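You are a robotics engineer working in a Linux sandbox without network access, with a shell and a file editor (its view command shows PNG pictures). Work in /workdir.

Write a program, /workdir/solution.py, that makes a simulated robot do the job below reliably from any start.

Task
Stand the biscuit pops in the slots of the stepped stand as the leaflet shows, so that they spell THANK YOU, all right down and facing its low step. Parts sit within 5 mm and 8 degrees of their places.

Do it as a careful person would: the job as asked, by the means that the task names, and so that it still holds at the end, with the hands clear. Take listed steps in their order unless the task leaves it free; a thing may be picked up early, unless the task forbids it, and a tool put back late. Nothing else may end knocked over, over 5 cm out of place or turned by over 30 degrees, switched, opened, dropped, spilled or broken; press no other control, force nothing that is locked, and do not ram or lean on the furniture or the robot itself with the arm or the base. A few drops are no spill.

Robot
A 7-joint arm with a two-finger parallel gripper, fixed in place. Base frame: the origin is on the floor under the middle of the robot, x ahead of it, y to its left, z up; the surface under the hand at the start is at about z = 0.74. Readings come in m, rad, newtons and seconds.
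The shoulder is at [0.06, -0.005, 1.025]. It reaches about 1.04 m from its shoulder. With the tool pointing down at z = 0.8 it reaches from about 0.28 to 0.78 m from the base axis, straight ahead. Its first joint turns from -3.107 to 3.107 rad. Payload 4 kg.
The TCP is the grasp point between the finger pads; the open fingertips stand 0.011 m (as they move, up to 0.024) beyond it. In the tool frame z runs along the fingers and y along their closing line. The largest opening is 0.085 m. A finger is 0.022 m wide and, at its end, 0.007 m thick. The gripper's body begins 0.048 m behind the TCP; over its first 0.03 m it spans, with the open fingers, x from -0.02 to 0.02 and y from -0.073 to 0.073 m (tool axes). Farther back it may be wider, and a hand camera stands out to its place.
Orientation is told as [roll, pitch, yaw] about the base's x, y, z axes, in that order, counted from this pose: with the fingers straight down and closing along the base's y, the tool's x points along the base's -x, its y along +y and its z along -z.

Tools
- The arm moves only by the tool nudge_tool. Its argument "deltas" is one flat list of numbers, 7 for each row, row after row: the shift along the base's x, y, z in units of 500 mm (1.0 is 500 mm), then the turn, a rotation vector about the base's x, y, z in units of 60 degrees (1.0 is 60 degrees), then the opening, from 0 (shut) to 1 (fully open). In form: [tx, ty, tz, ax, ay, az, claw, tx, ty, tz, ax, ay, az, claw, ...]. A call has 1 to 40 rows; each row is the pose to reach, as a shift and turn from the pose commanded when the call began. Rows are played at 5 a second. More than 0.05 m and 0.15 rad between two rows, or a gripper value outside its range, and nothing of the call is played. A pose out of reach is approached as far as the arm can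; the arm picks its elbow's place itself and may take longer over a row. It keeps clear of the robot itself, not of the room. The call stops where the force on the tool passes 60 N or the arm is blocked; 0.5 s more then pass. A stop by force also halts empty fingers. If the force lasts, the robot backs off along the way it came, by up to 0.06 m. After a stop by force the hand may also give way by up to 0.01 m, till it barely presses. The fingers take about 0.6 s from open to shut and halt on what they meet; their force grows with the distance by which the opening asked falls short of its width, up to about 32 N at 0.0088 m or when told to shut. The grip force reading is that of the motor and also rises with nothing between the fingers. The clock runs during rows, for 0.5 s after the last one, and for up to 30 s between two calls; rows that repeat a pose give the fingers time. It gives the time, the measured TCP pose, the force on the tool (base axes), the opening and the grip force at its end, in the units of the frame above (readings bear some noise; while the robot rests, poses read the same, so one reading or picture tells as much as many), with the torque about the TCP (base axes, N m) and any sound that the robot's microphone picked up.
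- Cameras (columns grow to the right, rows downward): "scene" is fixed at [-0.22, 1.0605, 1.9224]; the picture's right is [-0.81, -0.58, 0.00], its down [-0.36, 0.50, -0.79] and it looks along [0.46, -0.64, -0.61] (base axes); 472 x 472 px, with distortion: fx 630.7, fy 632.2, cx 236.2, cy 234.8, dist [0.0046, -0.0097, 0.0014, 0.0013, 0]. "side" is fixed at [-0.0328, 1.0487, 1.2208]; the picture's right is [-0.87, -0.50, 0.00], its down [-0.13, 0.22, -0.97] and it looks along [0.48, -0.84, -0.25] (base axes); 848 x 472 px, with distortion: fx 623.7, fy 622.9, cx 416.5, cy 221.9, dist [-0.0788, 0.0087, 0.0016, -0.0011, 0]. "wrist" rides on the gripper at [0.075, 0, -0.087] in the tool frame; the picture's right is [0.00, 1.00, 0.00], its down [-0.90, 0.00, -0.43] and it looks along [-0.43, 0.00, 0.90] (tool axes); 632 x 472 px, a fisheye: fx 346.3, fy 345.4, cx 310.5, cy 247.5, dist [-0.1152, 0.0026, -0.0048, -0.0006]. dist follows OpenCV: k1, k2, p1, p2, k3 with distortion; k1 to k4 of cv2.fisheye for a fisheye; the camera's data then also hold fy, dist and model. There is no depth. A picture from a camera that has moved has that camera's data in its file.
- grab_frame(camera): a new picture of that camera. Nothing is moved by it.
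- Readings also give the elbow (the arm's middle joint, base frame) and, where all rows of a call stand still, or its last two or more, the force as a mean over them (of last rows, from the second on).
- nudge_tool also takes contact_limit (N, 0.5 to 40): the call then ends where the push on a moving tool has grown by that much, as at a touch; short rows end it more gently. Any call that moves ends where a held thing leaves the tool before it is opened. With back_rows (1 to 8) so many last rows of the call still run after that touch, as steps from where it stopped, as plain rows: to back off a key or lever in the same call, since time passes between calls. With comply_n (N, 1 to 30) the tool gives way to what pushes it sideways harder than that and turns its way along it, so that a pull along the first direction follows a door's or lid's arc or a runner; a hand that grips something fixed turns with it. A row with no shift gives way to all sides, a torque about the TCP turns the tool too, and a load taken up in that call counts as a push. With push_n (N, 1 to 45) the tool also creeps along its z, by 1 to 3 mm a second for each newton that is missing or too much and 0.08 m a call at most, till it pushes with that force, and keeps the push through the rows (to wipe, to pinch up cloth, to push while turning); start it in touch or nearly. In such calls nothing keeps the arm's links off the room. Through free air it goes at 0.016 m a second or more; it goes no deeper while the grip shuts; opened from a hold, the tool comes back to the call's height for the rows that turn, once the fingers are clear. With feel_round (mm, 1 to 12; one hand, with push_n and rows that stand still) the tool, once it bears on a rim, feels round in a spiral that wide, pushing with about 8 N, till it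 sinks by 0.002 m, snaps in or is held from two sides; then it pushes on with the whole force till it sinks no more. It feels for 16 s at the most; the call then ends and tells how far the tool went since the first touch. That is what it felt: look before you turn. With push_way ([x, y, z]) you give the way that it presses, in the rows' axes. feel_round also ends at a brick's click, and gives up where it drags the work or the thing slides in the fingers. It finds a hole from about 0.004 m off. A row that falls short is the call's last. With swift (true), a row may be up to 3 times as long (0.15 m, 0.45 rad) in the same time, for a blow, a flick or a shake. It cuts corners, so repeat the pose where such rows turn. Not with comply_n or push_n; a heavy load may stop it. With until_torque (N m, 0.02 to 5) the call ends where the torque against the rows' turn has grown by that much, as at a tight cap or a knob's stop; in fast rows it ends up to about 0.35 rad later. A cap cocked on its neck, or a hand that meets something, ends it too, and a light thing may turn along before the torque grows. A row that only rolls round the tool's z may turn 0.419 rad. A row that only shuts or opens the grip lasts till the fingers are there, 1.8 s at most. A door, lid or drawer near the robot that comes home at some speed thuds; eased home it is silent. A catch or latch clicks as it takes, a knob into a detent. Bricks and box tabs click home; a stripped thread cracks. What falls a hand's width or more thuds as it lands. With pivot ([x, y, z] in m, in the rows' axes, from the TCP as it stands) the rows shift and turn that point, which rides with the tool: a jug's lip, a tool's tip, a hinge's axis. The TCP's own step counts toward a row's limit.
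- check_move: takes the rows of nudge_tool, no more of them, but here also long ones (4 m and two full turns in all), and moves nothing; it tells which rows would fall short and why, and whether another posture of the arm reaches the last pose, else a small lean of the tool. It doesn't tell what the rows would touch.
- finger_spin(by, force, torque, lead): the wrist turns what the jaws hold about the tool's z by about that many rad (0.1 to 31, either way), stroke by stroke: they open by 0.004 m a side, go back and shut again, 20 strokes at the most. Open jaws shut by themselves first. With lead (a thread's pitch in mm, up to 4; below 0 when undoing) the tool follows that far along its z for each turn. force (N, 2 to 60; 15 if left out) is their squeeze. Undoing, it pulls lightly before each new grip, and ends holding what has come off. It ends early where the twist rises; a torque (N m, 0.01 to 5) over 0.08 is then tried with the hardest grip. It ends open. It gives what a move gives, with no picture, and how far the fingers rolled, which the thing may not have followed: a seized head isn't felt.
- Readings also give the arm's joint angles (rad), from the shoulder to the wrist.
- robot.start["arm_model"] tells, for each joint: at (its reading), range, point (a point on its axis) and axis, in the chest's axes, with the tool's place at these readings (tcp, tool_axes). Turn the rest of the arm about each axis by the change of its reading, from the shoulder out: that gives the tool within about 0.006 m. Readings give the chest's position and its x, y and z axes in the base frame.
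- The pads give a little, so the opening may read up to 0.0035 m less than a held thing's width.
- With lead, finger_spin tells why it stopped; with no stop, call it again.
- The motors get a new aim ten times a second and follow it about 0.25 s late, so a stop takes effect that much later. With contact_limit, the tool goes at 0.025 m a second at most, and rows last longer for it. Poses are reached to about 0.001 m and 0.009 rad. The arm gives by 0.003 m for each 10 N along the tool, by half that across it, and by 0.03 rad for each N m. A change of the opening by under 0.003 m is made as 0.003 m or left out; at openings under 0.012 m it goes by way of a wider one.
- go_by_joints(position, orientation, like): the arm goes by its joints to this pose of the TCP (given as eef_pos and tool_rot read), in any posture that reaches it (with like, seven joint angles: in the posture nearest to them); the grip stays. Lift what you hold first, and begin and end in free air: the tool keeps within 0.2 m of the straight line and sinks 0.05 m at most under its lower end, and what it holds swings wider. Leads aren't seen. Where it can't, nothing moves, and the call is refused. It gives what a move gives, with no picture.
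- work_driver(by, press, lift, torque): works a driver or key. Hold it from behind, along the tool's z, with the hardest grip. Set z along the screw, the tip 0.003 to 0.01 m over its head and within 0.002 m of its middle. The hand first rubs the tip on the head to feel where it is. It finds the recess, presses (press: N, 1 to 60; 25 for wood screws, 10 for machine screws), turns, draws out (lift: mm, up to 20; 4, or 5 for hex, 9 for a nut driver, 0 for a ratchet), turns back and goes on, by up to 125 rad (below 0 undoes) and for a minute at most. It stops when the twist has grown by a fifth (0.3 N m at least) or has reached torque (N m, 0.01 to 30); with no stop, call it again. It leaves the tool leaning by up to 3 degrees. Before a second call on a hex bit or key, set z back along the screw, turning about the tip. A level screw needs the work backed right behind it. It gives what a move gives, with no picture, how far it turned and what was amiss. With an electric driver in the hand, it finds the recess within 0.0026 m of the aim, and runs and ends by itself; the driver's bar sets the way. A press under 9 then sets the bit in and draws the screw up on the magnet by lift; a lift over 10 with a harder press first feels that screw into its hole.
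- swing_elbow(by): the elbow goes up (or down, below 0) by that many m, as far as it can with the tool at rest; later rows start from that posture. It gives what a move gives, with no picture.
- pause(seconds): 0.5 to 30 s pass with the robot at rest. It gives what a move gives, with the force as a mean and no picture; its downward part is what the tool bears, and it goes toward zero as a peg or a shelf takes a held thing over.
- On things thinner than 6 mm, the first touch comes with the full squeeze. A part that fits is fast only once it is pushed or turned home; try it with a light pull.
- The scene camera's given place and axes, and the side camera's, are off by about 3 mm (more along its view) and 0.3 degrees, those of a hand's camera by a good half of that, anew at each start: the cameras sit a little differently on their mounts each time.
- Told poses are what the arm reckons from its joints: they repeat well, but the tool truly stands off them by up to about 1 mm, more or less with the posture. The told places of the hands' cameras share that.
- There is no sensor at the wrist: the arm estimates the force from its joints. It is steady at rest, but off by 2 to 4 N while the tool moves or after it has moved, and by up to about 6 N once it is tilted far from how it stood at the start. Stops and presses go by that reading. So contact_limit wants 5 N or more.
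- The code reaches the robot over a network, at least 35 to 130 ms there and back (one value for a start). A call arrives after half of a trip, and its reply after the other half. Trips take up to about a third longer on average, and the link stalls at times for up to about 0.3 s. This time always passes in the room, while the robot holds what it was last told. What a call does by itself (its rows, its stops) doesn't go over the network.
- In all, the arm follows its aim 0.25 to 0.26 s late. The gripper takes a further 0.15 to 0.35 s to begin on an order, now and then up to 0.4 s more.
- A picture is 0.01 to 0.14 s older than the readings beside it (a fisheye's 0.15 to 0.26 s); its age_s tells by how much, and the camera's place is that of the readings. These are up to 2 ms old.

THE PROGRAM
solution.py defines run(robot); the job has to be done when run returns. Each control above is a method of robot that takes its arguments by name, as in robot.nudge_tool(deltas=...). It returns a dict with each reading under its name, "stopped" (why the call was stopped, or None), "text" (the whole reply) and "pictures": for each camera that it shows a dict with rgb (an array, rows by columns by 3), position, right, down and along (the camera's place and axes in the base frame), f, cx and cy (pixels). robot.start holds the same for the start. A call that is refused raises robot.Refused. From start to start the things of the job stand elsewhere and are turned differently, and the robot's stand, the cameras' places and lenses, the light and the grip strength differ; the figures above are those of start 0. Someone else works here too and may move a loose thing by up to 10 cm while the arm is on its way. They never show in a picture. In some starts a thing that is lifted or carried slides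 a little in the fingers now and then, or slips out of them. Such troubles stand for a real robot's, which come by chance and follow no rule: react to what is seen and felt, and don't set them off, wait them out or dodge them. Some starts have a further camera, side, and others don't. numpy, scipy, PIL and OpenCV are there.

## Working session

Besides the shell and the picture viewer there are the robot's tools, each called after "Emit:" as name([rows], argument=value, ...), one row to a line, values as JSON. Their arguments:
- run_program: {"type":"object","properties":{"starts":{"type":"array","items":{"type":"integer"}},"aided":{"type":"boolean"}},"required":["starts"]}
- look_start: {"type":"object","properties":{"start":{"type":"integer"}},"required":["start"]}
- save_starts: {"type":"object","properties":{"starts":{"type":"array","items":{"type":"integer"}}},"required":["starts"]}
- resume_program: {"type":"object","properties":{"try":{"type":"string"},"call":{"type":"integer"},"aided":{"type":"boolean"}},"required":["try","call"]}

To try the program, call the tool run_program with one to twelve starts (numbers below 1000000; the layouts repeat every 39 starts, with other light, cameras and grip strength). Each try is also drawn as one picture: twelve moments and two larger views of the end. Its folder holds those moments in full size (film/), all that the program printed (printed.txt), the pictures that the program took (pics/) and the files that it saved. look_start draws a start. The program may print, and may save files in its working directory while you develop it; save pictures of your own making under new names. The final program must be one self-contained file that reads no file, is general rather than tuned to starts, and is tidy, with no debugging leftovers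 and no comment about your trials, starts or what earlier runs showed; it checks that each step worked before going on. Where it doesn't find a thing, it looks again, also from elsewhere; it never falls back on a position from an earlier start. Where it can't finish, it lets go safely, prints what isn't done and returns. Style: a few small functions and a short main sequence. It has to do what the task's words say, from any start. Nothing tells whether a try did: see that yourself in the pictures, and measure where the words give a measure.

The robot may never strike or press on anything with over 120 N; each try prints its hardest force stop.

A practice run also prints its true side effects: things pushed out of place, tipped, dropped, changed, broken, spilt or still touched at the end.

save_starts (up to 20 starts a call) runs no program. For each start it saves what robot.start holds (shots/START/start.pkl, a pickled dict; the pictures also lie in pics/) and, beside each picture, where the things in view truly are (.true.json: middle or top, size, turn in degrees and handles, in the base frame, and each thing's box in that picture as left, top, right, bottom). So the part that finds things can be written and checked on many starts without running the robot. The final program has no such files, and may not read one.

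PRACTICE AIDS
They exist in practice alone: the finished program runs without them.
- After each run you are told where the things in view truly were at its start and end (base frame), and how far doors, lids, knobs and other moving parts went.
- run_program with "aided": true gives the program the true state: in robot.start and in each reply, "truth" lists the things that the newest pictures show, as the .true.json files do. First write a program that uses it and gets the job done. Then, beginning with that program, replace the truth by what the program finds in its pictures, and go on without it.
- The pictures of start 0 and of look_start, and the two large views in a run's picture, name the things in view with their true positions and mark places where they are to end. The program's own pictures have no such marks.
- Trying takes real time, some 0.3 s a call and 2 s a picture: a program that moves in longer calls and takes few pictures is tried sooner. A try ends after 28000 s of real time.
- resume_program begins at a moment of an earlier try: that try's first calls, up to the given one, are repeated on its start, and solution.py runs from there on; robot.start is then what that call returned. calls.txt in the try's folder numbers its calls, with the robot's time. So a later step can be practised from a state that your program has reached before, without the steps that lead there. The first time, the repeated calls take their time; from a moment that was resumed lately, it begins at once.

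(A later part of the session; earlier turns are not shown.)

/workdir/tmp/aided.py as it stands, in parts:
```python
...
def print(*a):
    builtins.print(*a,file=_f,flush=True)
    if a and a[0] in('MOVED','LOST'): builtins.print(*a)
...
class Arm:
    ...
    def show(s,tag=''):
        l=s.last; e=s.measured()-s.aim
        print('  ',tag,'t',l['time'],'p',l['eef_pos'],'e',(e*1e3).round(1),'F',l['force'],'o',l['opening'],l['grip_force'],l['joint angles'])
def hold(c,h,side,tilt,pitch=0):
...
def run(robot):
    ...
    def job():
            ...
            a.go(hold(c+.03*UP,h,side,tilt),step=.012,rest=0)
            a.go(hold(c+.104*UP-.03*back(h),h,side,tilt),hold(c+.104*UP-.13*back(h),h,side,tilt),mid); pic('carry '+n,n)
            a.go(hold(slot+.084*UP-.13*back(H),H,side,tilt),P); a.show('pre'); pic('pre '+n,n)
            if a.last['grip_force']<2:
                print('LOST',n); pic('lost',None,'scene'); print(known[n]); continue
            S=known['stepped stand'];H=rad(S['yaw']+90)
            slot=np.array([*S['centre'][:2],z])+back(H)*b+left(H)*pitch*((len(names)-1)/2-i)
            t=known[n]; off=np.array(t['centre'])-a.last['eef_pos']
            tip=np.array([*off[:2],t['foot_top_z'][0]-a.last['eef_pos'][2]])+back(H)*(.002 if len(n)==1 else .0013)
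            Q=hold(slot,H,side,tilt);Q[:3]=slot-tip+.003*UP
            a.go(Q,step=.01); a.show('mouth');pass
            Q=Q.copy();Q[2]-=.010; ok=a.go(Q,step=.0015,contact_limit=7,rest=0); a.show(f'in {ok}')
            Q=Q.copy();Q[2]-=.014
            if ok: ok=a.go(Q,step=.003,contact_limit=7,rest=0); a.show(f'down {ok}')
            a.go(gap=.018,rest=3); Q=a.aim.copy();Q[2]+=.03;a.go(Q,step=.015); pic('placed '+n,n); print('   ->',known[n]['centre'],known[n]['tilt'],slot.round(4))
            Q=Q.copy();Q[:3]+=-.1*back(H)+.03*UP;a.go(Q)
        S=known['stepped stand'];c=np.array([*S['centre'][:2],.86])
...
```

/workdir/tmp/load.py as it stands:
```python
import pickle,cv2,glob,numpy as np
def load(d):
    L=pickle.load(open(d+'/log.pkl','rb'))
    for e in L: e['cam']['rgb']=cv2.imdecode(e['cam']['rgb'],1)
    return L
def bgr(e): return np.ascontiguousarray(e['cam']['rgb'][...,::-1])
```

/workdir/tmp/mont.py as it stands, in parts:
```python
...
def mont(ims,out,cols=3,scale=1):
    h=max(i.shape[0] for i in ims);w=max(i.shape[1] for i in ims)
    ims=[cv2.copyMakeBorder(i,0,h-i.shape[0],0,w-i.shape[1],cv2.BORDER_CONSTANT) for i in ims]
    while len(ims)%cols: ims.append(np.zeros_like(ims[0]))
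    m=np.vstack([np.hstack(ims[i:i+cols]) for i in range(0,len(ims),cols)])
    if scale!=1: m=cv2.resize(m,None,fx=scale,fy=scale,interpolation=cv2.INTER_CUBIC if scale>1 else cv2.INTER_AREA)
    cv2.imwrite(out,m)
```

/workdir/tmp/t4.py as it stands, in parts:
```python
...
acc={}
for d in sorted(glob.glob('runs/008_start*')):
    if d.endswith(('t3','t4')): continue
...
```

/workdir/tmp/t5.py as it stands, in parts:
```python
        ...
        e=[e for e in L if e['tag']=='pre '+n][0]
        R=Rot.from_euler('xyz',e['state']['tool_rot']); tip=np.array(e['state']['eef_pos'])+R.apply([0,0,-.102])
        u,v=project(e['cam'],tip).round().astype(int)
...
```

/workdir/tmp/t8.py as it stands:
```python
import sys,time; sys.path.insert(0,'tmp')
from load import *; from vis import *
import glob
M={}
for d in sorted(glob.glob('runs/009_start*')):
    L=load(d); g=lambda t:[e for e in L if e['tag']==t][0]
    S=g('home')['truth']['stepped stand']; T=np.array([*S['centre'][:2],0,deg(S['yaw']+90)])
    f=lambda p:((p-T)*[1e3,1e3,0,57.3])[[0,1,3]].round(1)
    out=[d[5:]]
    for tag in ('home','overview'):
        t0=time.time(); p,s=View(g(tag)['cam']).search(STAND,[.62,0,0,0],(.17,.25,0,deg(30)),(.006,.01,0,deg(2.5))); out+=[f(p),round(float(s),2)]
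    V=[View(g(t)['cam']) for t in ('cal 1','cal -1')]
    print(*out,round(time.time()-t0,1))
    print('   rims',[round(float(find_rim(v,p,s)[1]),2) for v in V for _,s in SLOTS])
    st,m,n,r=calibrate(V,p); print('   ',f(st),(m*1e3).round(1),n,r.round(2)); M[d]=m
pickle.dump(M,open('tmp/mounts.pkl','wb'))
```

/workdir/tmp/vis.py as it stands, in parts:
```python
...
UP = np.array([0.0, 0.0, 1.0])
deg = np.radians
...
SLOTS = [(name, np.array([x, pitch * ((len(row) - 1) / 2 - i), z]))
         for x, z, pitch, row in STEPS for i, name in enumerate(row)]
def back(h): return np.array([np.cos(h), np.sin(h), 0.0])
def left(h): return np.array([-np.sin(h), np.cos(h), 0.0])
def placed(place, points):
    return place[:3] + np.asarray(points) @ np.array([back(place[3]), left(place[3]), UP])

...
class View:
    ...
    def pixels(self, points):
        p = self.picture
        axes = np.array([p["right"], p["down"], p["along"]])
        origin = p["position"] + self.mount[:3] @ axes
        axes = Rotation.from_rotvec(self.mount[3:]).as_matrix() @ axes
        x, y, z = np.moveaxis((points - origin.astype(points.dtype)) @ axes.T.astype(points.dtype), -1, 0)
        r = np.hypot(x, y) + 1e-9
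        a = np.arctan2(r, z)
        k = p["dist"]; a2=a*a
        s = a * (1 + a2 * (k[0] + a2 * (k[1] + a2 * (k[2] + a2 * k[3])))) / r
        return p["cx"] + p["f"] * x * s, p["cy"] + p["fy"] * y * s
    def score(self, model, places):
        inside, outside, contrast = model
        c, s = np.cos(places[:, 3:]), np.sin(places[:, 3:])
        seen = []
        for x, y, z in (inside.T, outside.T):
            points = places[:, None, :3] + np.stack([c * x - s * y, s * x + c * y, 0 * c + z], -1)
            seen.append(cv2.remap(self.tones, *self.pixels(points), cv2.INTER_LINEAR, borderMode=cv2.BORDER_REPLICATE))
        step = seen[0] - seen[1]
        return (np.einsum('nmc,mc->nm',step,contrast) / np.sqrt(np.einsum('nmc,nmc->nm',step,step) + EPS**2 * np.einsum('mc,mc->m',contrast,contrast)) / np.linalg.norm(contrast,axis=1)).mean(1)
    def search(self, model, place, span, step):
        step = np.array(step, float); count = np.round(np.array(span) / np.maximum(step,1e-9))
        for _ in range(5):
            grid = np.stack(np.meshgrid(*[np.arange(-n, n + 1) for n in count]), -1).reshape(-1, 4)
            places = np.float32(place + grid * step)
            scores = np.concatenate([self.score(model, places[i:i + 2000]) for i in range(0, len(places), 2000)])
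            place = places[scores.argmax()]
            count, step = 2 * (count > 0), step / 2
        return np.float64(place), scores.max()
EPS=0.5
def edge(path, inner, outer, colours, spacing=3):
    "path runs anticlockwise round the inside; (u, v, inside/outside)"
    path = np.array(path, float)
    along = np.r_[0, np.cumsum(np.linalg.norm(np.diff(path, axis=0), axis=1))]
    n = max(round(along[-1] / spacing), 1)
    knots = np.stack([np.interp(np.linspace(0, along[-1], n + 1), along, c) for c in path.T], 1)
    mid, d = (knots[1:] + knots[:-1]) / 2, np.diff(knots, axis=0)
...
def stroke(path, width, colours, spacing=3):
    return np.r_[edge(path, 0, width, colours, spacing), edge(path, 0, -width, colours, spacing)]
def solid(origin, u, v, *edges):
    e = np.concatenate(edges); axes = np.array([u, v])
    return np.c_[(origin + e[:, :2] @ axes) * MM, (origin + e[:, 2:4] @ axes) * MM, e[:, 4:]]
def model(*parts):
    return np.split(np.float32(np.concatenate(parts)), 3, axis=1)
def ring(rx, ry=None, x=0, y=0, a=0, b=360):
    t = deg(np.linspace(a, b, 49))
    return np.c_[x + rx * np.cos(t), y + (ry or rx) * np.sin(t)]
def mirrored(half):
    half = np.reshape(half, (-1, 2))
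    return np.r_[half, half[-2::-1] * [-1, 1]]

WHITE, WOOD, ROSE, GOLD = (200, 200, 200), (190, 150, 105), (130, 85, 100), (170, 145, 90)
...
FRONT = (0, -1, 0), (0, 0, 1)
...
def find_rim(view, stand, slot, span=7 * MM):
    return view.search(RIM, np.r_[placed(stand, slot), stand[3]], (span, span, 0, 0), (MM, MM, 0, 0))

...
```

```bash
cd /workdir; python - <<'E'
s=open('tmp/vis.py').read()
s=s.replace('''origin = p["position"] + self''','''origin = np.array(p["position"]) + self''')
s=s.replace('''k = p["dist"]; a2=a*a''','''k = [float(x) for x in p["dist"]]; a2=a*a''')
s=s.replace('''return p["cx"] + p["f"] * x * s, p["cy"] + p["fy"] * y * s''','''return float(p["cx"]) + float(p["f"]) * x * s, float(p["cy"]) + float(p["fy"]) * y * s''')
open('tmp/vis.py','w').write(s)
import pickle
L=pickle.load(open('runs/009_start3/log.pkl','rb')); print({k:type(v) for k,v in L[0]['cam'].items()}, type(L[0]['cam']['dist'][0]))
E
python tmp/t8.py
```

```text
{'position': <class 'numpy.ndarray'>, 'right': <class 'numpy.ndarray'>, 'down': <class 'numpy.ndarray'>, 'along': <class 'numpy.ndarray'>, 'f': <class 'float'>, 'cx': <class 'float'>, 'cy': <class 'float'>, 'fy': <class 'float'>, 'dist': <class 'numpy.ndarray'>, 'model': <class 'str'>, 'age_s': <class 'float'>, 'rgb': <class 'numpy.ndarray'>} <class 'numpy.float64'>
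009_start11 [-3.5 -3.2 -0.5] 0.78 [-2.4 -2.  -0.5] 0.8 1.2
   rims [0.26, 0.37, 0.38, 0.29, 0.37, 0.46, 0.49, 0.49, 0.28, 0.43, 0.53, 0.55, 0.52, 0.36, 0.38, 0.27, 0.45, 0.47, 0.44, 0.36, 0.27, 0.51, 0.53, 0.51, 0.42, 0.3]
    [-0.2 -0.6 -0.4] [ 0.2  0.2 -3.   2.1  1.7  0.8] 20 0.1
009_start26 [ 1.  -1.4 -0.3] 0.67 [ 1.  -2.  -0.5] 0.73 1.1
   rims [0.28, 0.37, 0.35, 0.27, 0.34, 0.43, 0.43, 0.42, 0.27, 0.4, 0.45, 0.54, 0.49, 0.35, 0.35, 0.27, 0.43, 0.42, 0.42, 0.35, 0.28, 0.47, 0.5, 0.51, 0.41, 0.25]
    [ 0.7 -0.6 -0.4] [-0.   0.2  2.6  0.6 -1.6 -0.7] 17 0.08
009_start3 [ 2.1 -1.4 -0.3] 0.79 [ 2.9 -1.4 -0.3] 0.8 1.1
   rims [0.34, 0.44, 0.42, 0.34, 0.41, 0.49, 0.47, 0.51, 0.27, 0.47, 0.54, 0.62, 0.52, 0.43, 0.41, 0.35, 0.52, 0.5, 0.48, 0.45, 0.35, 0.56, 0.56, 0.54, 0.44, 0.25]
    [ 0.2  0.5 -0.1] [ 1.4 -0.5  1.1  2.8 -4.7 -1.1] 20 0.1
009_start4 [-3.5 -1.8 -0.3] 0.51 [-2.7 -2.4 -0.5] 0.6 0.9
   rims [0.21, 0.3, 0.34, 0.25, 0.33, 0.39, 0.44, 0.43, 0.25, 0.34, 0.46, 0.46, 0.44, 0.31, 0.32, 0.23, 0.4, 0.42, 0.4, 0.33, 0.25, 0.44, 0.46, 0.42, 0.34, 0.28]
    [-0.4  0.4 -0.5] [ 0.1  0.7 -3.2  1.1 -0.1 -0. ] 12 0.06
009_start8 [-0.6 -0.7  0.2] 0.74 [0.5 1.8 0.3] 0.76 1.0
   rims [0.25, 0.32, 0.34, 0.24, 0.33, 0.4, 0.43, 0.43, 0.23, 0.39, 0.48, 0.51, 0.46, 0.34, 0.32, 0.26, 0.43, 0.44, 0.42, 0.33, 0.27, 0.47, 0.49, 0.48, 0.39, 0.28]
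    [0.5 0.4 0.2] [ 0.8 -1.1 -1.7  1.2 -0.1  0.2] 14 0.09
009_start9 [-0.9 -1.3  0.3] 0.75 [-1.3 -0.6  0.3] 0.78 1.0
   rims [0.25, 0.36, 0.36, 0.27, 0.37, 0.45, 0.49, 0.47, 0.29, 0.44, 0.52, 0.58, 0.49, 0.36, 0.34, 0.27, 0.45, 0.47, 0.44, 0.37, 0.27, 0.5, 0.55, 0.51, 0.46, 0.31]
    [-0.1 -0.8  0.3] [-0.5 -2.2  0.4  2.4  0.3 -0. ] 19 0.08
```

```bash
cd /workdir; cat >> tmp/vis.py <<'E'

BISCUIT, PINK, GREEN, INK = (205, 150, 90), (200, 105, 130), (120, 165, 120), (95, 35, 55)
PURPLE, YELLOW, FUR, CREAM = (145, 110, 175), (195, 170, 60), (185, 140, 105), (225, 205, 180)
LETTERS = {
    "T": [[(-8, 10.5), (8, 10.5)], [(0, 9), (0, -10.5)]],
    "H": [[(-7.3, 10.5), (-7.3, -10.5)], [(7.3, 10.5), (7.3, -10.5)], [(-4.5, 0), (4.5, 0)]],
    "A": [[(-8.8, -10.5), (0, 10.5), (8.8, -10.5)], [(-3.5, -3.5), (3.5, -3.5)]],
    "N": [[(-7.5, -10.5), (-7.5, 10.5), (7.5, -10.5), (7.5, 10.5)]],
    "K": [[(-6.8, 10.5), (-6.8, -10.5)], [(7.2, 10.5), (-5, 0), (7.2, -10.5)]],
    "Y": [[(-8.5, 10.5), (0, 0), (8.5, 10.5)], [(0, 0), (0, -10.5)]],
    "O": [ring(9, 10.3)],
    "U": [np.r_[[(-7.7, 10.5)], ring(7.7, y=-3, a=180), [(7.7, 10.5)]]]}
HEART = mirrored([0, -19, 16, -2.5, 20.5, 5, 20.5, 11, 16, 17, 10, 18.5, 4, 16, 0, 11])
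FLOWER = ring(1) * (19 + 1.7 * np.cos(np.linspace(0, 12 * np.pi, 49)))[:, None]
TEDDY = mirrored([0, -21, 16, -21, 21, -16, 22, -11, 19, -5, 12.5, 1, 15.5, 8, 16, 19, 12, 23, 8, 20.5, 0, 21])

def face(name):
    if name == "teddy":
        icing = [edge(HEART * 0.3 - [0, 9.5], -1.5, 1.5, (PINK, FUR), 1.5), edge(ring(4.7, y=4.5), -1.5, 1.5, (CREAM, FUR), 3)]
        icing += [edge(ring(1, x=x, y=y), -1, 2, (INK[2:]*3, FUR), 1) for x, y in ((-7.3, 10), (7.3, 10))]
        return model(solid((-6.8, 0, 0), *FRONT, *icing))
    if name == "flower":
        icing = [edge(FLOWER, -2, 2, (YELLOW, BISCUIT)), edge(ring(5.5), -2, 2, (WHITE, YELLOW), 2)]
    elif name == "heart":
        icing = [edge(HEART, -2, 2, (PURPLE, BISCUIT))]
    else:
        colour = GREEN if name in "YOU" else PINK
        strokes = [stroke(path, 3, (INK, colour)) for path in LETTERS[name]]
        return model(solid((-5, 0, 0), *FRONT, edge(ring(19), -2, 2, (colour, BISCUIT), 4)), solid((-6.8, 0, 0), *FRONT, *strokes))
    return model(solid((-5, 0, 0), *FRONT, *icing))
FACES = {name: face(name) for name, _ in SLOTS}
E
cat > tmp/t9.py <<'E'
import sys,time; sys.path.insert(0,'tmp')
from load import *; from vis import *
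import glob
M=pickle.load(open('tmp/mounts.pkl','rb'))
key=lambda n: n.upper() if len(n)==1 else n.rstrip('LR')
def truth(t): 
    h=deg(t['yaw']+90); return np.r_[np.array([*t['centre'][:2],.82]),h]
R={}
for d in sorted(glob.glob('runs/009_start*')):
    L=load(d)
    for e in L:
        if not e['tag'].startswith('look'): continue
        n=e['tag'].split()[1]; T=truth(e['truth'][n]); v=View(e['cam'],M[d])
        res={k:v.search(m,T+[.003,-.002,0,.05],(.01,.01,0,deg(20)),(.002,.002,0,deg(10))) for k,m in FACES.items()}
        p,s=res[key(n)]; o=max((r[1],k) for k,r in res.items() if k!=key(n))
        R.setdefault(key(n),[]).append([(p-T)[:3]@back(T[3])*1e3,(p-T)[:3]@left(T[3])*1e3,np.degrees(p[3]-T[3]),s,s-o[0],o[0]])
np.set_printoptions(precision=2,suppress=True,linewidth=150)
for k,r in R.items():
    r=np.array(r); print(k.ljust(7),'mean',r.mean(0)[:3],'std',r.std(0)[:3],'score',r[:,3].min().round(2),r[:,3].mean().round(2),'margin',r[:,4].min().round(2),'other',r[:,5].max().round(2))
E
python tmp/t9.py
```

```text
teddy   mean [ 0.71 -0.14 -0.42] std [0.86 0.76 4.71] score 0.55 0.57 margin 0.31 other 0.25
T       mean [ 0.6  -0.66  1.72] std [0.88 0.51 0.23] score 0.73 0.74 margin 0.29 other 0.44
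H       mean [ 0.96 -0.25  1.51] std [0.62 0.6  0.23] score 0.77 0.78 margin 0.14 other 0.65
K       mean [ 2.19 -0.75  2.66] std [0.47 0.54 0.29] score 0.73 0.74 margin 0.2 other 0.54
heart   mean [ 0.46 -0.53 -0.26] std [1.11 0.52 3.45] score 0.72 0.74 margin 0.38 other 0.35
O       mean [ 1.17 -0.74  0.47] std [0.53 0.69 0.43] score 0.7 0.72 margin 0.07 other 0.67
U       mean [ 0.87 -0.12  1.3 ] std [0.59 0.48 0.48] score 0.73 0.75 margin 0.16 other 0.6
flower  mean [-0.02 -0.93  1.3 ] std [0.5  1.39 0.31] score 0.63 0.65 margin 0.39 other 0.24
A       mean [ 1.01 -0.26 -2.03] std [0.52 0.61 0.23] score 0.7 0.72 margin 0.23 other 0.48
N       mean [ 1.76  0.57 -0.78] std [0.47 0.66 0.43] score 0.75 0.76 margin 0.06 other 0.7
Y       mean [ 1.52 -0.21 -2.86] std [0.61 0.57 0.43] score 0.72 0.73 margin 0.25 other 0.47
```

```bash
cd /workdir; cat > tmp/t10.py <<'E'
import sys,time; sys.path.insert(0,'tmp')
from load import *; from vis import *; from mont import mont
M=pickle.load(open('tmp/mounts.pkl','rb'))
key=lambda n: n.upper() if len(n)==1 else n.rstrip('LR')
def truth(t): 
    h=deg(t['yaw']+90); return np.r_[np.array([*t['centre'][:2],.82]),h]
d='runs/009_start3'; L=load(d); ims=[]
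for n in ('teddyL','teddyR','heartL','heartR','flower','k','n','y','a','t','o','u'):
    e=[e for e in L if e['tag']=='look '+n][0]; T=truth(e['truth'][n]); v=View(e['cam'],M[d])
    m=FACES[key(n)]; p,s=v.search(m,T,(.005,.005,0,0),(.001,.001,0,0))
    a=np.arange(-30,30,1/6)*MM
    P=placed(p,np.stack(np.broadcast_arrays(-.006,-a[None,:],-a[:,None]),-1)); x,y=v.pixels(np.float32(P))
    im=cv2.remap(np.clip(bgr(e)*1.4,0,255).astype(np.uint8),x,y,cv2.INTER_CUBIC)
    for pts,col in ((m[0],(255,255,255)),(m[1],(255,0,0))):
        px=np.array(v.pixels(placed(p,pts))).T
        for q in px:
            i=np.argmin((x-q[0])**2+(y-q[1])**2); cv2.circle(im,(int(i%360),int(i//360)),2,col,-1)
    ims.append(im)
mont(ims,'tmp/a.png',4)
E
python tmp/t10.py
```

```text
(no output)
```

View /workdir/tmp/a.png

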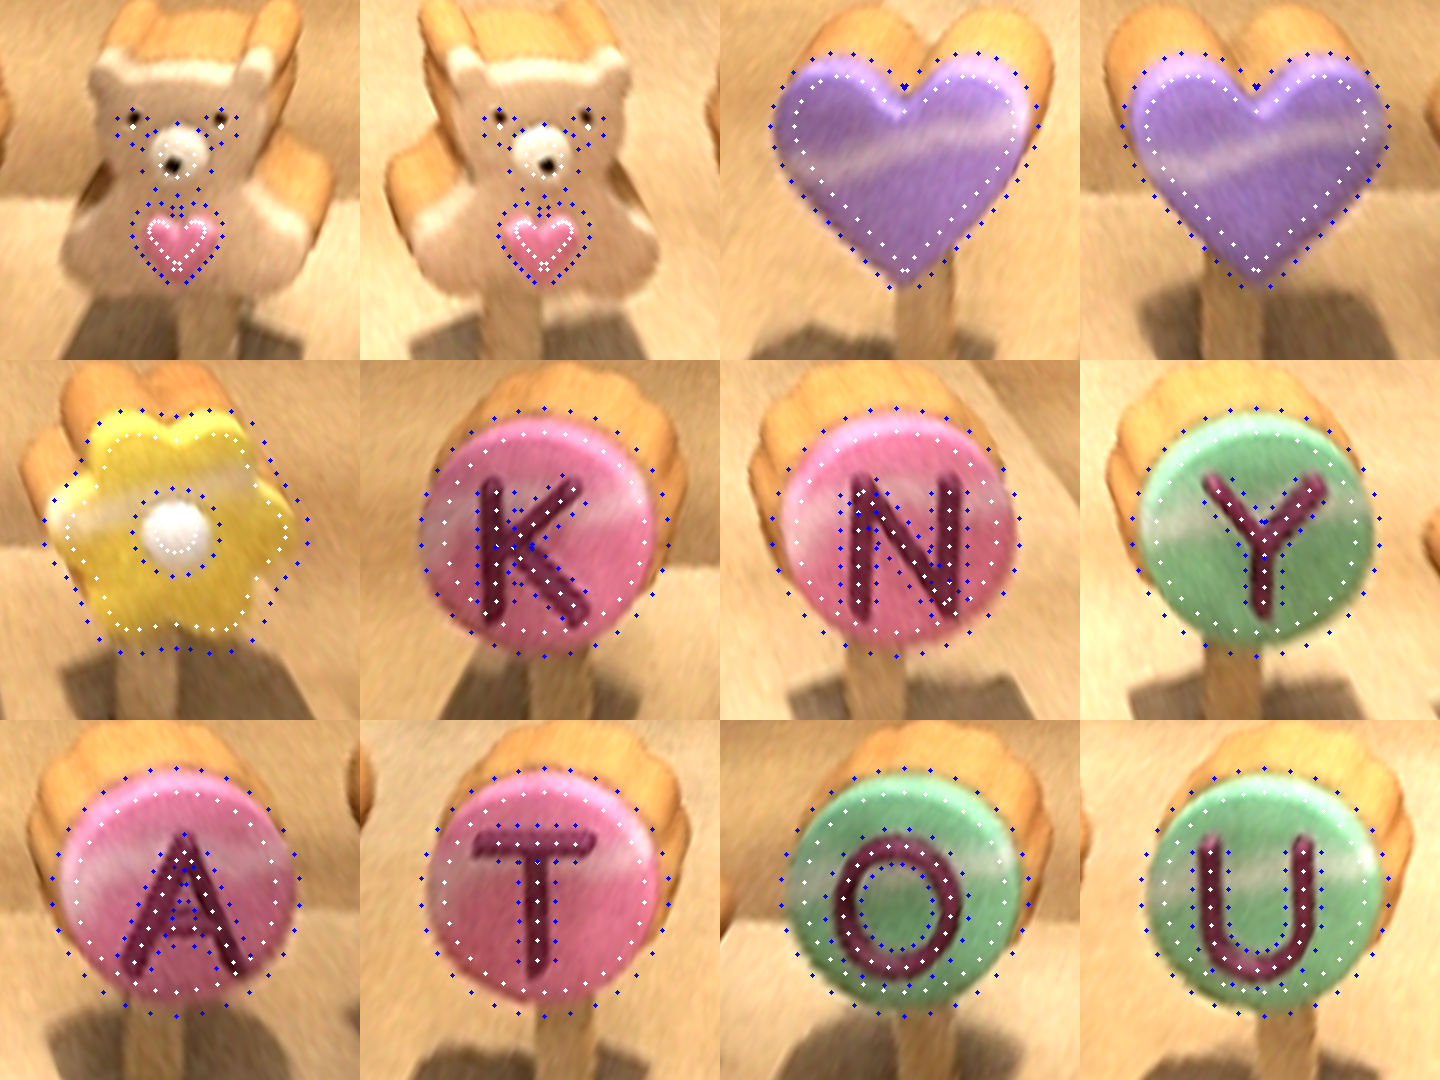

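```bash
cd /workdir; cat > tmp/t11.py <<'E'
import sys,time; sys.path.insert(0,'tmp')
from load import *; from vis import *
from scipy.optimize import minimize
import glob
M=pickle.load(open('tmp/mounts.pkl','rb'))
key=lambda n: n.upper() if len(n)==1 else n.rstrip('LR')
def truth(t): 
    h=deg(t['yaw']+90); return np.r_[np.array([*t['centre'][:2],.82]),h]
D={}
for d in sorted(glob.glob('runs/009_start*')):
    for e in load(d):
        if e['tag'].startswith('look'):
            n=e['tag'].split()[1]; T=truth(e['truth'][n]); v=View(e['cam'],M[d])
            p,s=v.search(FACES[key(n)],T,(.004,.004,0,0),(.001,.001,0,0))
            D.setdefault(key(n),[]).append((v,p,T))
def ev(k,m): return np.mean([v.score(m,np.float32([p]))[0] for v,p,T in D[k]])
def rep(k,m):
    r=[]
    for v,p,T in D[k]:
        p,s=v.search(m,T+[.003,-.002,0,.05],(.006,.006,0,deg(20)),(.002,.002,0,deg(10)))
        r.append([(p-T)[:3]@back(T[3])*1e3,(p-T)[:3]@left(T[3])*1e3,np.degrees(p[3]-T[3]),s])
    r=np.array(r); print('   ',k,r.mean(0).round(2),r.std(0).round(2))
def teddy(x):
    return model(solid((x[0],0,0),*FRONT,edge(TEDDY*[x[1],x[2]]+[0,x[3]],-1.5,1.5,(FUR,BISCUIT),3)),
        solid((x[4],0,0),*FRONT,edge(HEART*x[5]-[0,x[6]],-1.5,1.5,(PINK,FUR),1.5),edge(ring(x[7],y=x[8]),-1.5,1.5,(CREAM,FUR),3),*[edge(ring(1,x=s*x[9],y=x[10]),-1,2,((55,55,55),FUR),1) for s in(-1,1)]))
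x0=np.array([-5,.93,.93,0,-6.8,.3,9.5,4.7,4.5,7.3,10]); sc=np.array([1,.03,.03,1,1,.02,1,.5,1,.5,1])
rep('teddy',teddy(x0))
r=minimize(lambda z:-ev('teddy',teddy(x0+z*sc)),0*x0,method='Powell',options=dict(xtol=.05,ftol=1e-3),bounds=[(-3,3)]*len(x0)); print((x0+r.x*sc).round(2),r.fun); rep('teddy',teddy(x0+r.x*sc))
def heart(x): return model(solid((x[0],0,0),*FRONT,edge(HEART*[x[1],x[2]]+[0,x[3]],-2,2,(PURPLE,BISCUIT))))
x0=np.array([-5,1,1,0.]); sc=np.array([1,.03,.03,1])
r=minimize(lambda z:-ev('heart',heart(x0+z*sc)),0*x0,method='Powell',bounds=[(-3,3)]*len(x0)); print((x0+r.x*sc).round(2),r.fun); rep('heart',heart(x0+r.x*sc))
for k in 'THANKYOU':
    colour = GREEN if k in "YOU" else PINK
    def f(x): return model(solid((-5, 0, 0), *FRONT, edge(ring(x[0]), -2, 2, (colour, BISCUIT), 4)), solid((x[1], 0, 0), *FRONT, *[stroke(np.array(p)*x[2:4]+x[4:6], 3, (INK, colour)) for p in LETTERS[k]]))
    x0=np.array([19,-6.8,1,1,0,0]); sc=np.array([.5,.01,.05,.05,.5,.5])
    r=minimize(lambda z:-ev(k,f(x0+z*sc)),0*x0,method='Powell',bounds=[(-3,3)]*len(x0)); print(k,(x0+r.x*sc).round(2),r.fun); rep(k,f(x0+r.x*sc))
E
python tmp/t11.py
```

```text
    teddy [ 1.05 -0.04  1.04  0.53] [1.01 0.87 1.62 0.02]
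[-4.13  0.88  0.92 -0.43 -6.69  0.31 10.73  5.44  5.21  7.31 12.08] -0.5887487
    teddy [ 0.73 -0.07  0.31  0.6 ] [0.9  0.92 1.5  0.01]
[-5.13  1.09  1.09  0.31] -0.788183
    heart [ 0.37 -0.57 -0.47  0.79] [1.11 0.54 1.   0.01]
T [19.56 -6.83  1.02  0.95  0.08 -0.  ] -0.75228333
    T [ 0.83 -0.62  0.78  0.76] [0.87 0.47 0.47 0.01]
H [19.74 -6.81  0.99  0.93  0.08 -0.69] -0.79109484
    H [ 1.16 -0.17  0.68  0.79] [0.65 0.61 0.31 0.01]
A [19.78 -6.79  0.95  1.04  0.09  0.13] -0.7450618
    A [ 1.28 -0.34 -1.3   0.75] [0.45 0.66 0.29 0.01]
N [19.64 -6.82  0.97  1.    0.08 -0.19] -0.7700494
    N [ 1.85  0.65 -0.26  0.77] [0.47 0.67 0.36 0.  ]
K [19.96 -6.82  1.01  1.02  0.13  0.12] -0.75223833
    K [ 2.12 -0.9   1.2   0.75] [0.46 0.58 0.29 0.01]
Y [19.27 -6.81  1.03  1.    0.   -0.03] -0.7286806
    Y [ 1.56 -0.19 -2.34  0.73] [0.56 0.54 0.59 0.01]
O [19.54 -6.81  0.98  0.96 -0.05 -0.08] -0.7354093
    O [ 1.25 -0.76  0.36  0.74] [0.54 0.7  0.   0.01]
U [19.42 -6.81  0.98  0.96  0.08 -0.17] -0.7514803
    U [ 0.79 -0.16  0.99  0.75] [0.59 0.47 0.   0.01]
```

```bash
cd /workdir; python - <<'E'
s=open('tmp/vis.py').read()
a=s.index('def face(name):'); b=s.index('FACES =')
s=s[:a]+'''def face(name):
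    if name == "teddy":
        rim = edge(TEDDY * 0.9, -1.5, 1.5, (FUR, BISCUIT))
        marks = [edge(HEART * 0.28 - [0, 10.5], -1.5, 1.5, (PINK, FUR), 1.5), edge(ring(5.4, y=5), -1.5, 1.5, (CREAM, FUR))]
        marks += [edge(ring(1, x=x, y=12), -1, 2, (BLACK, FUR), 1) for x in (-7.3, 7.3)]
    elif name == "flower":
        rim, marks = edge(FLOWER, -2, 2, (YELLOW, BISCUIT)), [edge(ring(5.5), -2, 2, (WHITE, YELLOW), 2)]
    elif name == "heart":
        rim, marks = edge(HEART, -2, 2, (PURPLE, BISCUIT)), []
    else:
        icing = GREEN if name in "YOU" else PINK
        rim, marks = edge(ring(19.6), -2, 2, (icing, BISCUIT), 4), [stroke(path, 3, (INK, icing)) for path in LETTERS[name]]
    return model(solid((-4.8, 0, 0), *FRONT, rim), *[solid((-6.8, 0, 0), *FRONT, mark) for mark in marks])
'''+s[b:]
s=s.replace("HEART = mirrored([0, -19, 16, -2.5, 20.5, 5, 20.5, 11, 16, 17, 10, 18.5, 4, 16, 0, 11])","BLACK=(55,55,55)\nHEART = mirrored([0, -20.5, 17.5, -2.5, 22, 6, 22, 12.5, 17.5, 18.5, 11, 20.5, 4.5, 17.5, 0, 12.5])")
s=s.replace('"A": [[(-8.8, -10.5), (0, 10.5), (8.8, -10.5)]','"A": [[(-8.3, -11), (0, 11), (8.3, -11)]').replace('"O": [ring(9, 10.3)]','"O": [ring(8.8, 10)]').replace('[[(-8, 10.5), (8, 10.5)]','[[(-8, 10), (8, 10)]').replace('[[(-7.5, -10.5), (-7.5, 10.5), (7.5, -10.5), (7.5, 10.5)]]','[[(-7.3, -10.5), (-7.3, 10.5), (7.3, -10.5), (7.3, 10.5)]]').replace('ring(7.7, y=-3, a=180)','ring(7.5, y=-2.8, a=180)').replace('(-7.7, 10.5)','(-7.5, 10.5)').replace('(7.7, 10.5)','(7.5, 10.5)')
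open('tmp/vis.py','w').write(s)
E
cat > tmp/t12.py <<'E'
import sys,time; sys.path.insert(0,'tmp')
from load import *; from vis import *
import glob
M=pickle.load(open('tmp/mounts.pkl','rb'))
key=lambda n: n.upper() if len(n)==1 else n.rstrip('LR')
for d in sorted(glob.glob('runs/009_start*')):
    for e in load(d):
        if not e['tag'].startswith('survey'): continue
        v=View(e['cam'],M[d]); c=np.array(e['state']['eef_pos'])+[.18,0,0]; t0=time.time(); out=[]
        res={k:v.search(m,[*c[:2],.82,0],(.12,.16,0,deg(30)),(.003,.003,0,deg(15))) for k,m in FACES.items()}
        for k,(p,s) in sorted(res.items(),key=lambda r:-r[1][1]):
            n,t=min(e['truth'].items(),key=lambda t:np.linalg.norm(np.array(t[1]['centre'][:2])-p[:2]))
            er=np.linalg.norm(np.array(t['centre'][:2])-p[:2])
            out.append(f"{k}:{s:.2f}"+(f"({er*1e3:.0f},{np.degrees(p[3])-t['yaw']-90:.0f})" if key(n)==k and er<.01 else f"@{n}" if er<.01 else '!'))
        print(d[9:],e['tag'],*out,round(time.time()-t0))
E
python tmp/t12.py
```

```text
start11 survey 1 H:0.75(1,-0) heart:0.67(1,3) K:0.66(2,3) T:0.63(1,2) N:0.61@h O:0.59(1,1) U:0.54@o teddy:0.52(1,2) A:0.41@k Y:0.36@o flower:0.21! 2
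start11 survey -1 heart:0.73(0,-2) A:0.71(1,-1) N:0.67(1,0) H:0.62@n Y:0.61(1,-1) flower:0.59(1,4) teddy:0.51(1,-2) K:0.50@n T:0.41@a U:0.33@y O:0.27@y 2
start26 survey 1 H:0.71(2,0) heart:0.70(1,2) T:0.68(3,2) K:0.63(3,3) U:0.61(2,0) N:0.59@h O:0.53(3,0) teddy:0.51(3,2) A:0.39@h Y:0.37@u flower:0.22! 2
start26 survey -1 heart:0.69(1,-1) A:0.66(1,-1) N:0.60(1,-1) Y:0.55(2,-1) flower:0.54(1,2) H:0.54@n teddy:0.49(1,-1) K:0.47@n T:0.41@a U:0.31@y O:0.25@y 2
start3 survey 1 H:0.76(0,0) K:0.68(2,2) heart:0.64(0,2) T:0.63(1,1) O:0.62(1,0) N:0.62@h U:0.57@o teddy:0.53(1,3) A:0.42@k Y:0.35@o flower:0.26@u 2
start3 survey -1 N:0.72(1,-1) A:0.72(1,-1) heart:0.71(1,-1) Y:0.64(1,-2) H:0.64@n flower:0.55(1,3) K:0.51@n teddy:0.50(1,-1) T:0.42@a U:0.34@y O:0.28@y 2
start4 survey 1 H:0.73(2,-1) heart:0.66(2,3) T:0.64(1,1) K:0.61(1,4) N:0.59@h U:0.56(2,1) O:0.53(1,-0) teddy:0.50(1,3) A:0.39@k Y:0.37@o flower:0.22! 2
start4 survey -1 heart:0.68(2,-2) A:0.64(2,-1) N:0.64(2,0) Y:0.58(2,-0) H:0.57@n flower:0.53(1,4) K:0.47@n teddy:0.47(3,-2) T:0.40@a U:0.34@y O:0.30@y 2
start8 survey 1 H:0.73(1,-0) heart:0.69(1,3) K:0.66(2,4) T:0.65(1,2) N:0.60@h U:0.58(1,1) O:0.57(1,1) teddy:0.52(2,1) A:0.40@k Y:0.36@o flower:0.23! 2
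start8 survey -1 N:0.67(2,0) heart:0.67(3,-2) A:0.64(2,-0) H:0.60@n Y:0.58(2,-2) flower:0.55(2,5) K:0.49@n teddy:0.48(3,0) T:0.40@a U:0.34@y O:0.29@y 2
start9 survey 1 H:0.76(2,-1) heart:0.69(1,3) K:0.66(3,4) T:0.66(2,2) N:0.62@h U:0.61(2,2) O:0.59(2,1) teddy:0.53(2,2) A:0.39@h Y:0.35@u flower:0.21! 2
start9 survey -1 heart:0.71(2,-1) A:0.70(3,-0) N:0.62(1,-1) H:0.58@n Y:0.57(2,-1) flower:0.55(1,3) teddy:0.48(1,-3) K:0.47@n T:0.41@a U:0.29@y O:0.24@y 2
```

```bash
cd /workdir; python - <<'E'
s=open('tmp/vis.py').read()
a=s.index('    def score(self'); b=s.index('EPS=0.5')
s=s[:a]+'''    def score(self, model, places):
        if len(places) > 2000:
            return np.concatenate([self.score(model, part) for part in np.array_split(places, len(places) // 1000)])
        inside, outside, contrast = model
        places = np.float32(places)
        c, s = np.cos(places[:, 3:]), np.sin(places[:, 3:])
        seen = []
        for x, y, z in (inside.T, outside.T):
            points = places[:, None, :3] + np.stack([c * x - s * y, s * x + c * y, 0 * c + z], -1)
            seen.append(cv2.remap(self.tones, *self.pixels(points), cv2.INTER_LINEAR, borderMode=cv2.BORDER_REPLICATE))
        step = (seen[0] - seen[1]) / np.linalg.norm(contrast,axis=1)[:,None]
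        return (np.einsum('nmc,mc->nm',step,contrast) / np.sqrt(np.einsum('nmc,nmc->nm',step,step) + EPS**2) / np.linalg.norm(contrast,axis=1)).mean(1)
    def search(self, model, place, span, step):
        span, step = np.array(span, float), np.array(step, float)
        for _ in range(5):
            places = lattice(place, span, step)
            scores = self.score(model, places)
            place = places[scores.argmax()]
            span, step = step * (span > 0), step / 2
        return place, scores.max()
def lattice(place, span, step):
    ticks = [np.linspace(-s, s, 2 * round(s / d) + 1) if s else [0.0] for s, d in zip(span, step)]
    grid = np.stack(np.meshgrid(*ticks), -1).reshape(-1, 4)
    return np.c_[placed(np.array(place,float), grid[:, :3]), place[3] + grid[:, 3]]
'''+s[b:]
s+='''
GREY, BIRCH = (140, 140, 140), (185, 145, 100)
TIP = model(solid((0, 0, 0), (1, 0, 0), UP, stroke([(0, 0), (0, 16)], 2.5, (BIRCH, GREY), 4),
                  edge([(-0.4, -4), (0.4, -4)], -4, 4, (BIRCH, GREY), 0.2)))
'''
open('tmp/vis.py','w').write(s)
E
cat > tmp/t13.py <<'E'
import sys,time; sys.path.insert(0,'tmp')
from load import *; from vis import *; from mont import mont
import glob
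R=[];ims=[]
IDX=dict(zip('teddyL flower teddyR t h a n k heartL y o u heartR'.split(),range(13)))
for d in sorted(glob.glob('runs/008_start*')):
    if d.endswith(('t3','t4')): continue
    for e in load(d):
        if not e['tag'].startswith('pre') or e['state']['grip_force']<2: continue
        n=e['tag'].split()[1]; S=e['truth']['stepped stand']; st=np.array([*S['centre'][:2],0,deg(S['yaw']+90)]); H=st[3]
        v=View(e['cam']); z=Rotation.from_euler('xyz',e['state']['tool_rot']).apply(UP)
        tip0=np.array(e['state']['eef_pos'])-.028*z-.074*UP
        rim,rs=find_rim(v,st,SLOTS[IDX[n]][1])
        tip,ts=v.search(TIP,np.r_[tip0-.005*UP,H],(.006,0,.012,0),(.0005,0,.002,0))
        t=e['truth'][n]; tt=np.array([*t['centre'][:2],t['foot_top_z'][0]])
        cam=rim[:3]-placed(st,SLOTS[IDX[n]][1])
        R.append([(tip[:3]-cam-tt)@back(H)*1e3,(tip[2]-tt[2])*1e3,(tip[:3]-tip0)@back(H)*1e3,(tt[2]-tip0[2])*1e3,ts,rs,np.degrees(np.arccos(z[2])),t['tilt'],len(n)==1,cam@left(H)*1e3*np.sign(t['yaw']*0+v.picture['along']@left(H))])
        if ts<.4 or len(R)%9==0:
            u,w=[int(x) for x in v.pixels(tip0)]; im=cv2.resize(bgr(e)[w-40:w+40,u-40:u+40],None,fx=4,fy=4,interpolation=cv2.INTER_CUBIC)
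            for P,c in ((tip[:3],(255,0,0)),(tip[:3]-.004*UP,(0,0,255)),(rim[:3],(0,255,0))):
                a,b=v.pixels(P); cv2.circle(im,(int((a-u+40.5)*4),int((b-w+40.5)*4)),2,c,-1)
            cv2.putText(im,f'{d[14:]} {n} {ts:.2f}',(4,18),0,.6,(255,255,255),1); ims.append(im)
R=np.array(R); np.set_printoptions(precision=2,suppress=True,linewidth=160)
for m in (R[:,8]==0,R[:,8]==1): print(R[m].mean(0),'\n',R[m].std(0),'\n',R[m].min(0),'\n',R[m].max(0))
A=np.c_[np.ones(len(R)),R[:,6],R[:,9]]; c=np.linalg.lstsq(A,R[:,1],rcond=None)[0]; print(c,(R[:,1]-A@c).std())
print(len(ims)); mont(ims[:15],'tmp/a.png',5,.9)
E
python tmp/t13.py
```

```text
[ 1.14 -2.7   1.47 -0.7   0.62  0.62  2.96  0.17  0.   -0.19] 
 [1.07 4.75 1.21 1.72 0.08 0.07 4.53 0.38 0.   1.48] 
 [ -0.43 -10.47  -0.47  -6.07   0.36   0.52   0.     0.     0.    -2.88] 
 [ 5.63  9.35  4.44  1.32  0.76  0.8  17.99  1.    0.    2.62]
[ 2.02 -2.34  3.23 -0.34  0.63  0.65  1.73  0.75  1.   -0.3 ] 
 [0.79 4.95 1.25 1.33 0.08 0.06 4.73 0.64 0.   1.52] 
 [ -0.2  -12.92   0.34  -6.9    0.47   0.52   0.     0.     1.    -3.38] 
 [ 6.37  9.63  6.25  0.9   0.78  0.77 20.05  4.    1.    2.56]
[-2.42  0.2   1.97] 3.7808113937094463
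12
```

View /workdir/tmp/a.png

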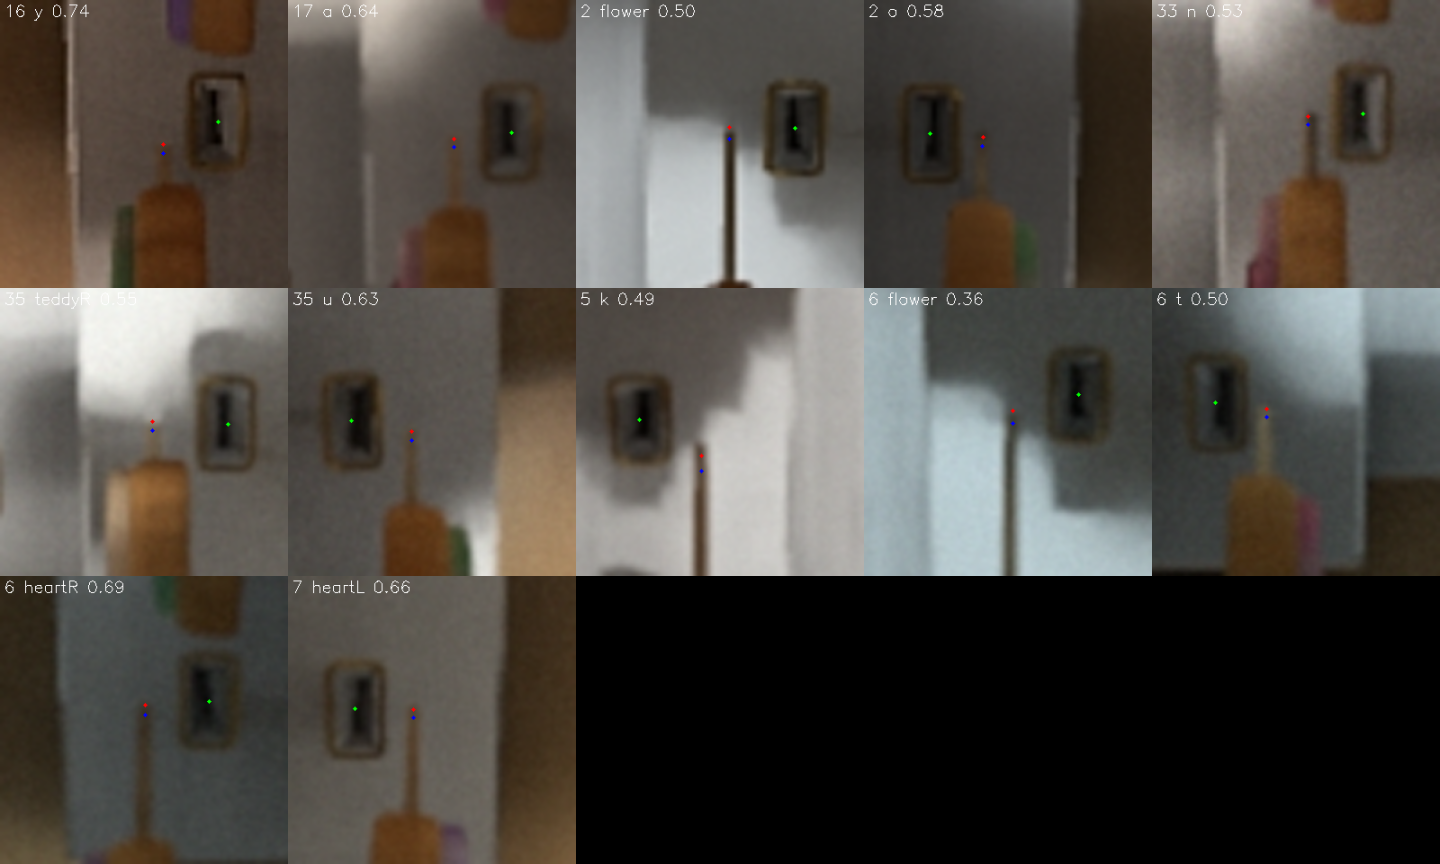

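```bash
cd /workdir; cat > tmp/t14.py <<'E'
import sys,json,glob; sys.path.insert(0,'tmp')
from vis import *
out=[]
for s in range(39):
    T={}
    for f in glob.glob(f'shots/{s}/pics/*.true.json'):
        for t in json.load(open(f))['things']: T[(t['name'],round(t['centre'][1],2))]=t
    S=[t for t in T.values() if 'stand' in t['name']][0]; st=np.array([*S['centre'][:2],0,deg(S['yaw']+90)])
    for t in T.values():
        if 'biscuit' not in t['name']: continue
        h=deg(t['yaw']+90); side=np.sign(t['centre'][1]-st[1]); c=np.array([*t['centre'][:2],.935])-side*.075*left(h)
        q=c-st[:3]; b,l=q@back(st[3]),abs(q@left(st[3]))
        d=np.hypot(max(l-.102,0),max(abs(b-.048)-.008,0))
        if d<.045: out.append((round(d,3),s,t['name'],round(b,3),round(l,3),t['centre']))
for o in sorted(out): print(o)
import cv2
im=cv2.imread('start0/pics/000_side.png'); print(im.shape)
E
python tmp/t14.py; ls runs/009_start3/film; python - <<'E'
import cv2,sys
sys.path.insert(0,'/workdir/tmp'); from mont import mont
import glob
f=sorted(glob.glob('/workdir/runs/008_start2/film/*'))
print([ (x.split('/')[-1],cv2.imread(x).shape) for x in f][:4])
mont([cv2.imread(x) for x in f[4:8]],'/workdir/tmp/a.png',2)
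E
```

```text
(np.float64(0.012), 13, 'letter h biscuit pop', np.float64(0.061), np.float64(0.113), [0.62, 0.09, 0.794])
(np.float64(0.016), 32, 'letter h biscuit pop', np.float64(0.059), np.float64(0.118), [0.683, 0.202, 0.794])
(np.float64(0.017), 26, 'letter h biscuit pop', np.float64(0.056), np.float64(0.119), [0.649, 0.241, 0.794])
(np.float64(0.019), 14, 'letter h biscuit pop', np.float64(0.039), np.float64(0.121), [0.638, 0.189, 0.794])
(np.float64(0.024), 37, 'letter h biscuit pop', np.float64(0.025), np.float64(0.121), [0.625, 0.291, 0.794])
(np.float64(0.025), 25, 'letter h biscuit pop', np.float64(0.031), np.float64(0.126), [0.7, 0.198, 0.794])
(np.float64(0.027), 12, 'letter h biscuit pop', np.float64(0.036), np.float64(0.129), [0.65, 0.199, 0.794])
(np.float64(0.027), 35, 'letter h biscuit pop', np.float64(0.077), np.float64(0.119), [0.681, 0.29, 0.794])
(np.float64(0.028), 28, 'letter h biscuit pop', np.float64(0.075), np.float64(0.123), [0.631, 0.158, 0.794])
(np.float64(0.031), 31, 'letter h biscuit pop', np.float64(0.03), np.float64(0.132), [0.628, 0.155, 0.794])
(np.float64(0.031), 34, 'letter h biscuit pop', np.float64(0.033), np.float64(0.132), [0.616, 0.094, 0.794])
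(np.float64(0.032), 8, 'letter h biscuit pop', np.float64(0.028), np.float64(0.132), [0.677, 0.239, 0.794])
(np.float64(0.033), 15, 'letter h biscuit pop', np.float64(0.085), np.float64(0.118), [0.693, 0.254, 0.794])
(np.float64(0.033), 23, 'letter h biscuit pop', np.float64(0.059), np.float64(0.135), [0.646, 0.252, 0.794])
(np.float64(0.033), 33, 'letter h biscuit pop', np.float64(0.048), np.float64(0.135), [0.672, 0.258, 0.794])
(np.float64(0.035), 2, 'letter h biscuit pop', np.float64(0.035), np.float64(0.136), [0.691, 0.154, 0.794])
(np.float64(0.036), 7, 'letter h biscuit pop', np.float64(0.086), np.float64(0.122), [0.65, 0.298, 0.794])
(np.float64(0.037), 4, 'letter h biscuit pop', np.float64(0.021), np.float64(0.133), [0.632, 0.304, 0.794])
(np.float64(0.037), 18, 'letter h biscuit pop', np.float64(0.079), np.float64(0.131), [0.657, 0.145, 0.794])
(np.float64(0.039), 22, 'letter h biscuit pop', np.float64(0.044), np.float64(0.141), [0.678, 0.296, 0.794])
(np.float64(0.04), 6, 'letter h biscuit pop', np.float64(0.078), np.float64(0.135), [0.7, 0.198, 0.794])
(np.float64(0.04), 9, 'letter h biscuit pop', np.float64(0.013), np.float64(0.131), [0.628, 0.251, 0.794])
(np.float64(0.041), 10, 'letter h biscuit pop', np.float64(0.024), np.float64(0.14), [0.648, 0.209, 0.794])
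(np.float64(0.041), 11, 'letter h biscuit pop', np.float64(0.006), np.float64(0.125), [0.676, 0.242, 0.794])
(np.float64(0.042), 16, 'letter h biscuit pop', np.float64(0.007), np.float64(0.128), [0.659, 0.143, 0.794])
(np.float64(0.043), 38, 'letter h biscuit pop', np.float64(0.043), np.float64(0.145), [0.636, 0.309, 0.794])
(np.float64(0.044), 1, 'letter h biscuit pop', np.float64(-0.001), np.float64(0.118), [0.634, 0.201, 0.794])
(np.float64(0.044), 8, 'letter y biscuit pop', np.float64(0.011), np.float64(0.135), [0.625, -0.173, 0.794])
(np.float64(0.044), 24, 'letter h biscuit pop', np.float64(0.008), np.float64(0.132), [0.656, 0.2, 0.794])
(np.float64(0.045), 6, 'letter y biscuit pop', np.float64(0.013), np.float64(0.138), [0.625, -0.222, 0.794])
(472, 848, 3)
00_0s.png
01_18s.png
02_30s.png
03_42s.png
04_54s.png
05_66s.png
06_73s.png
07_83s.png
08_90s.png
09_101s.png
10_118s.png
11_126s.png
[('00_0s.png', (400, 640, 3)), ('01_24s.png', (400, 640, 3)), ('02_44s.png', (400, 640, 3)), ('03_69s.png', (400, 640, 3))]
```

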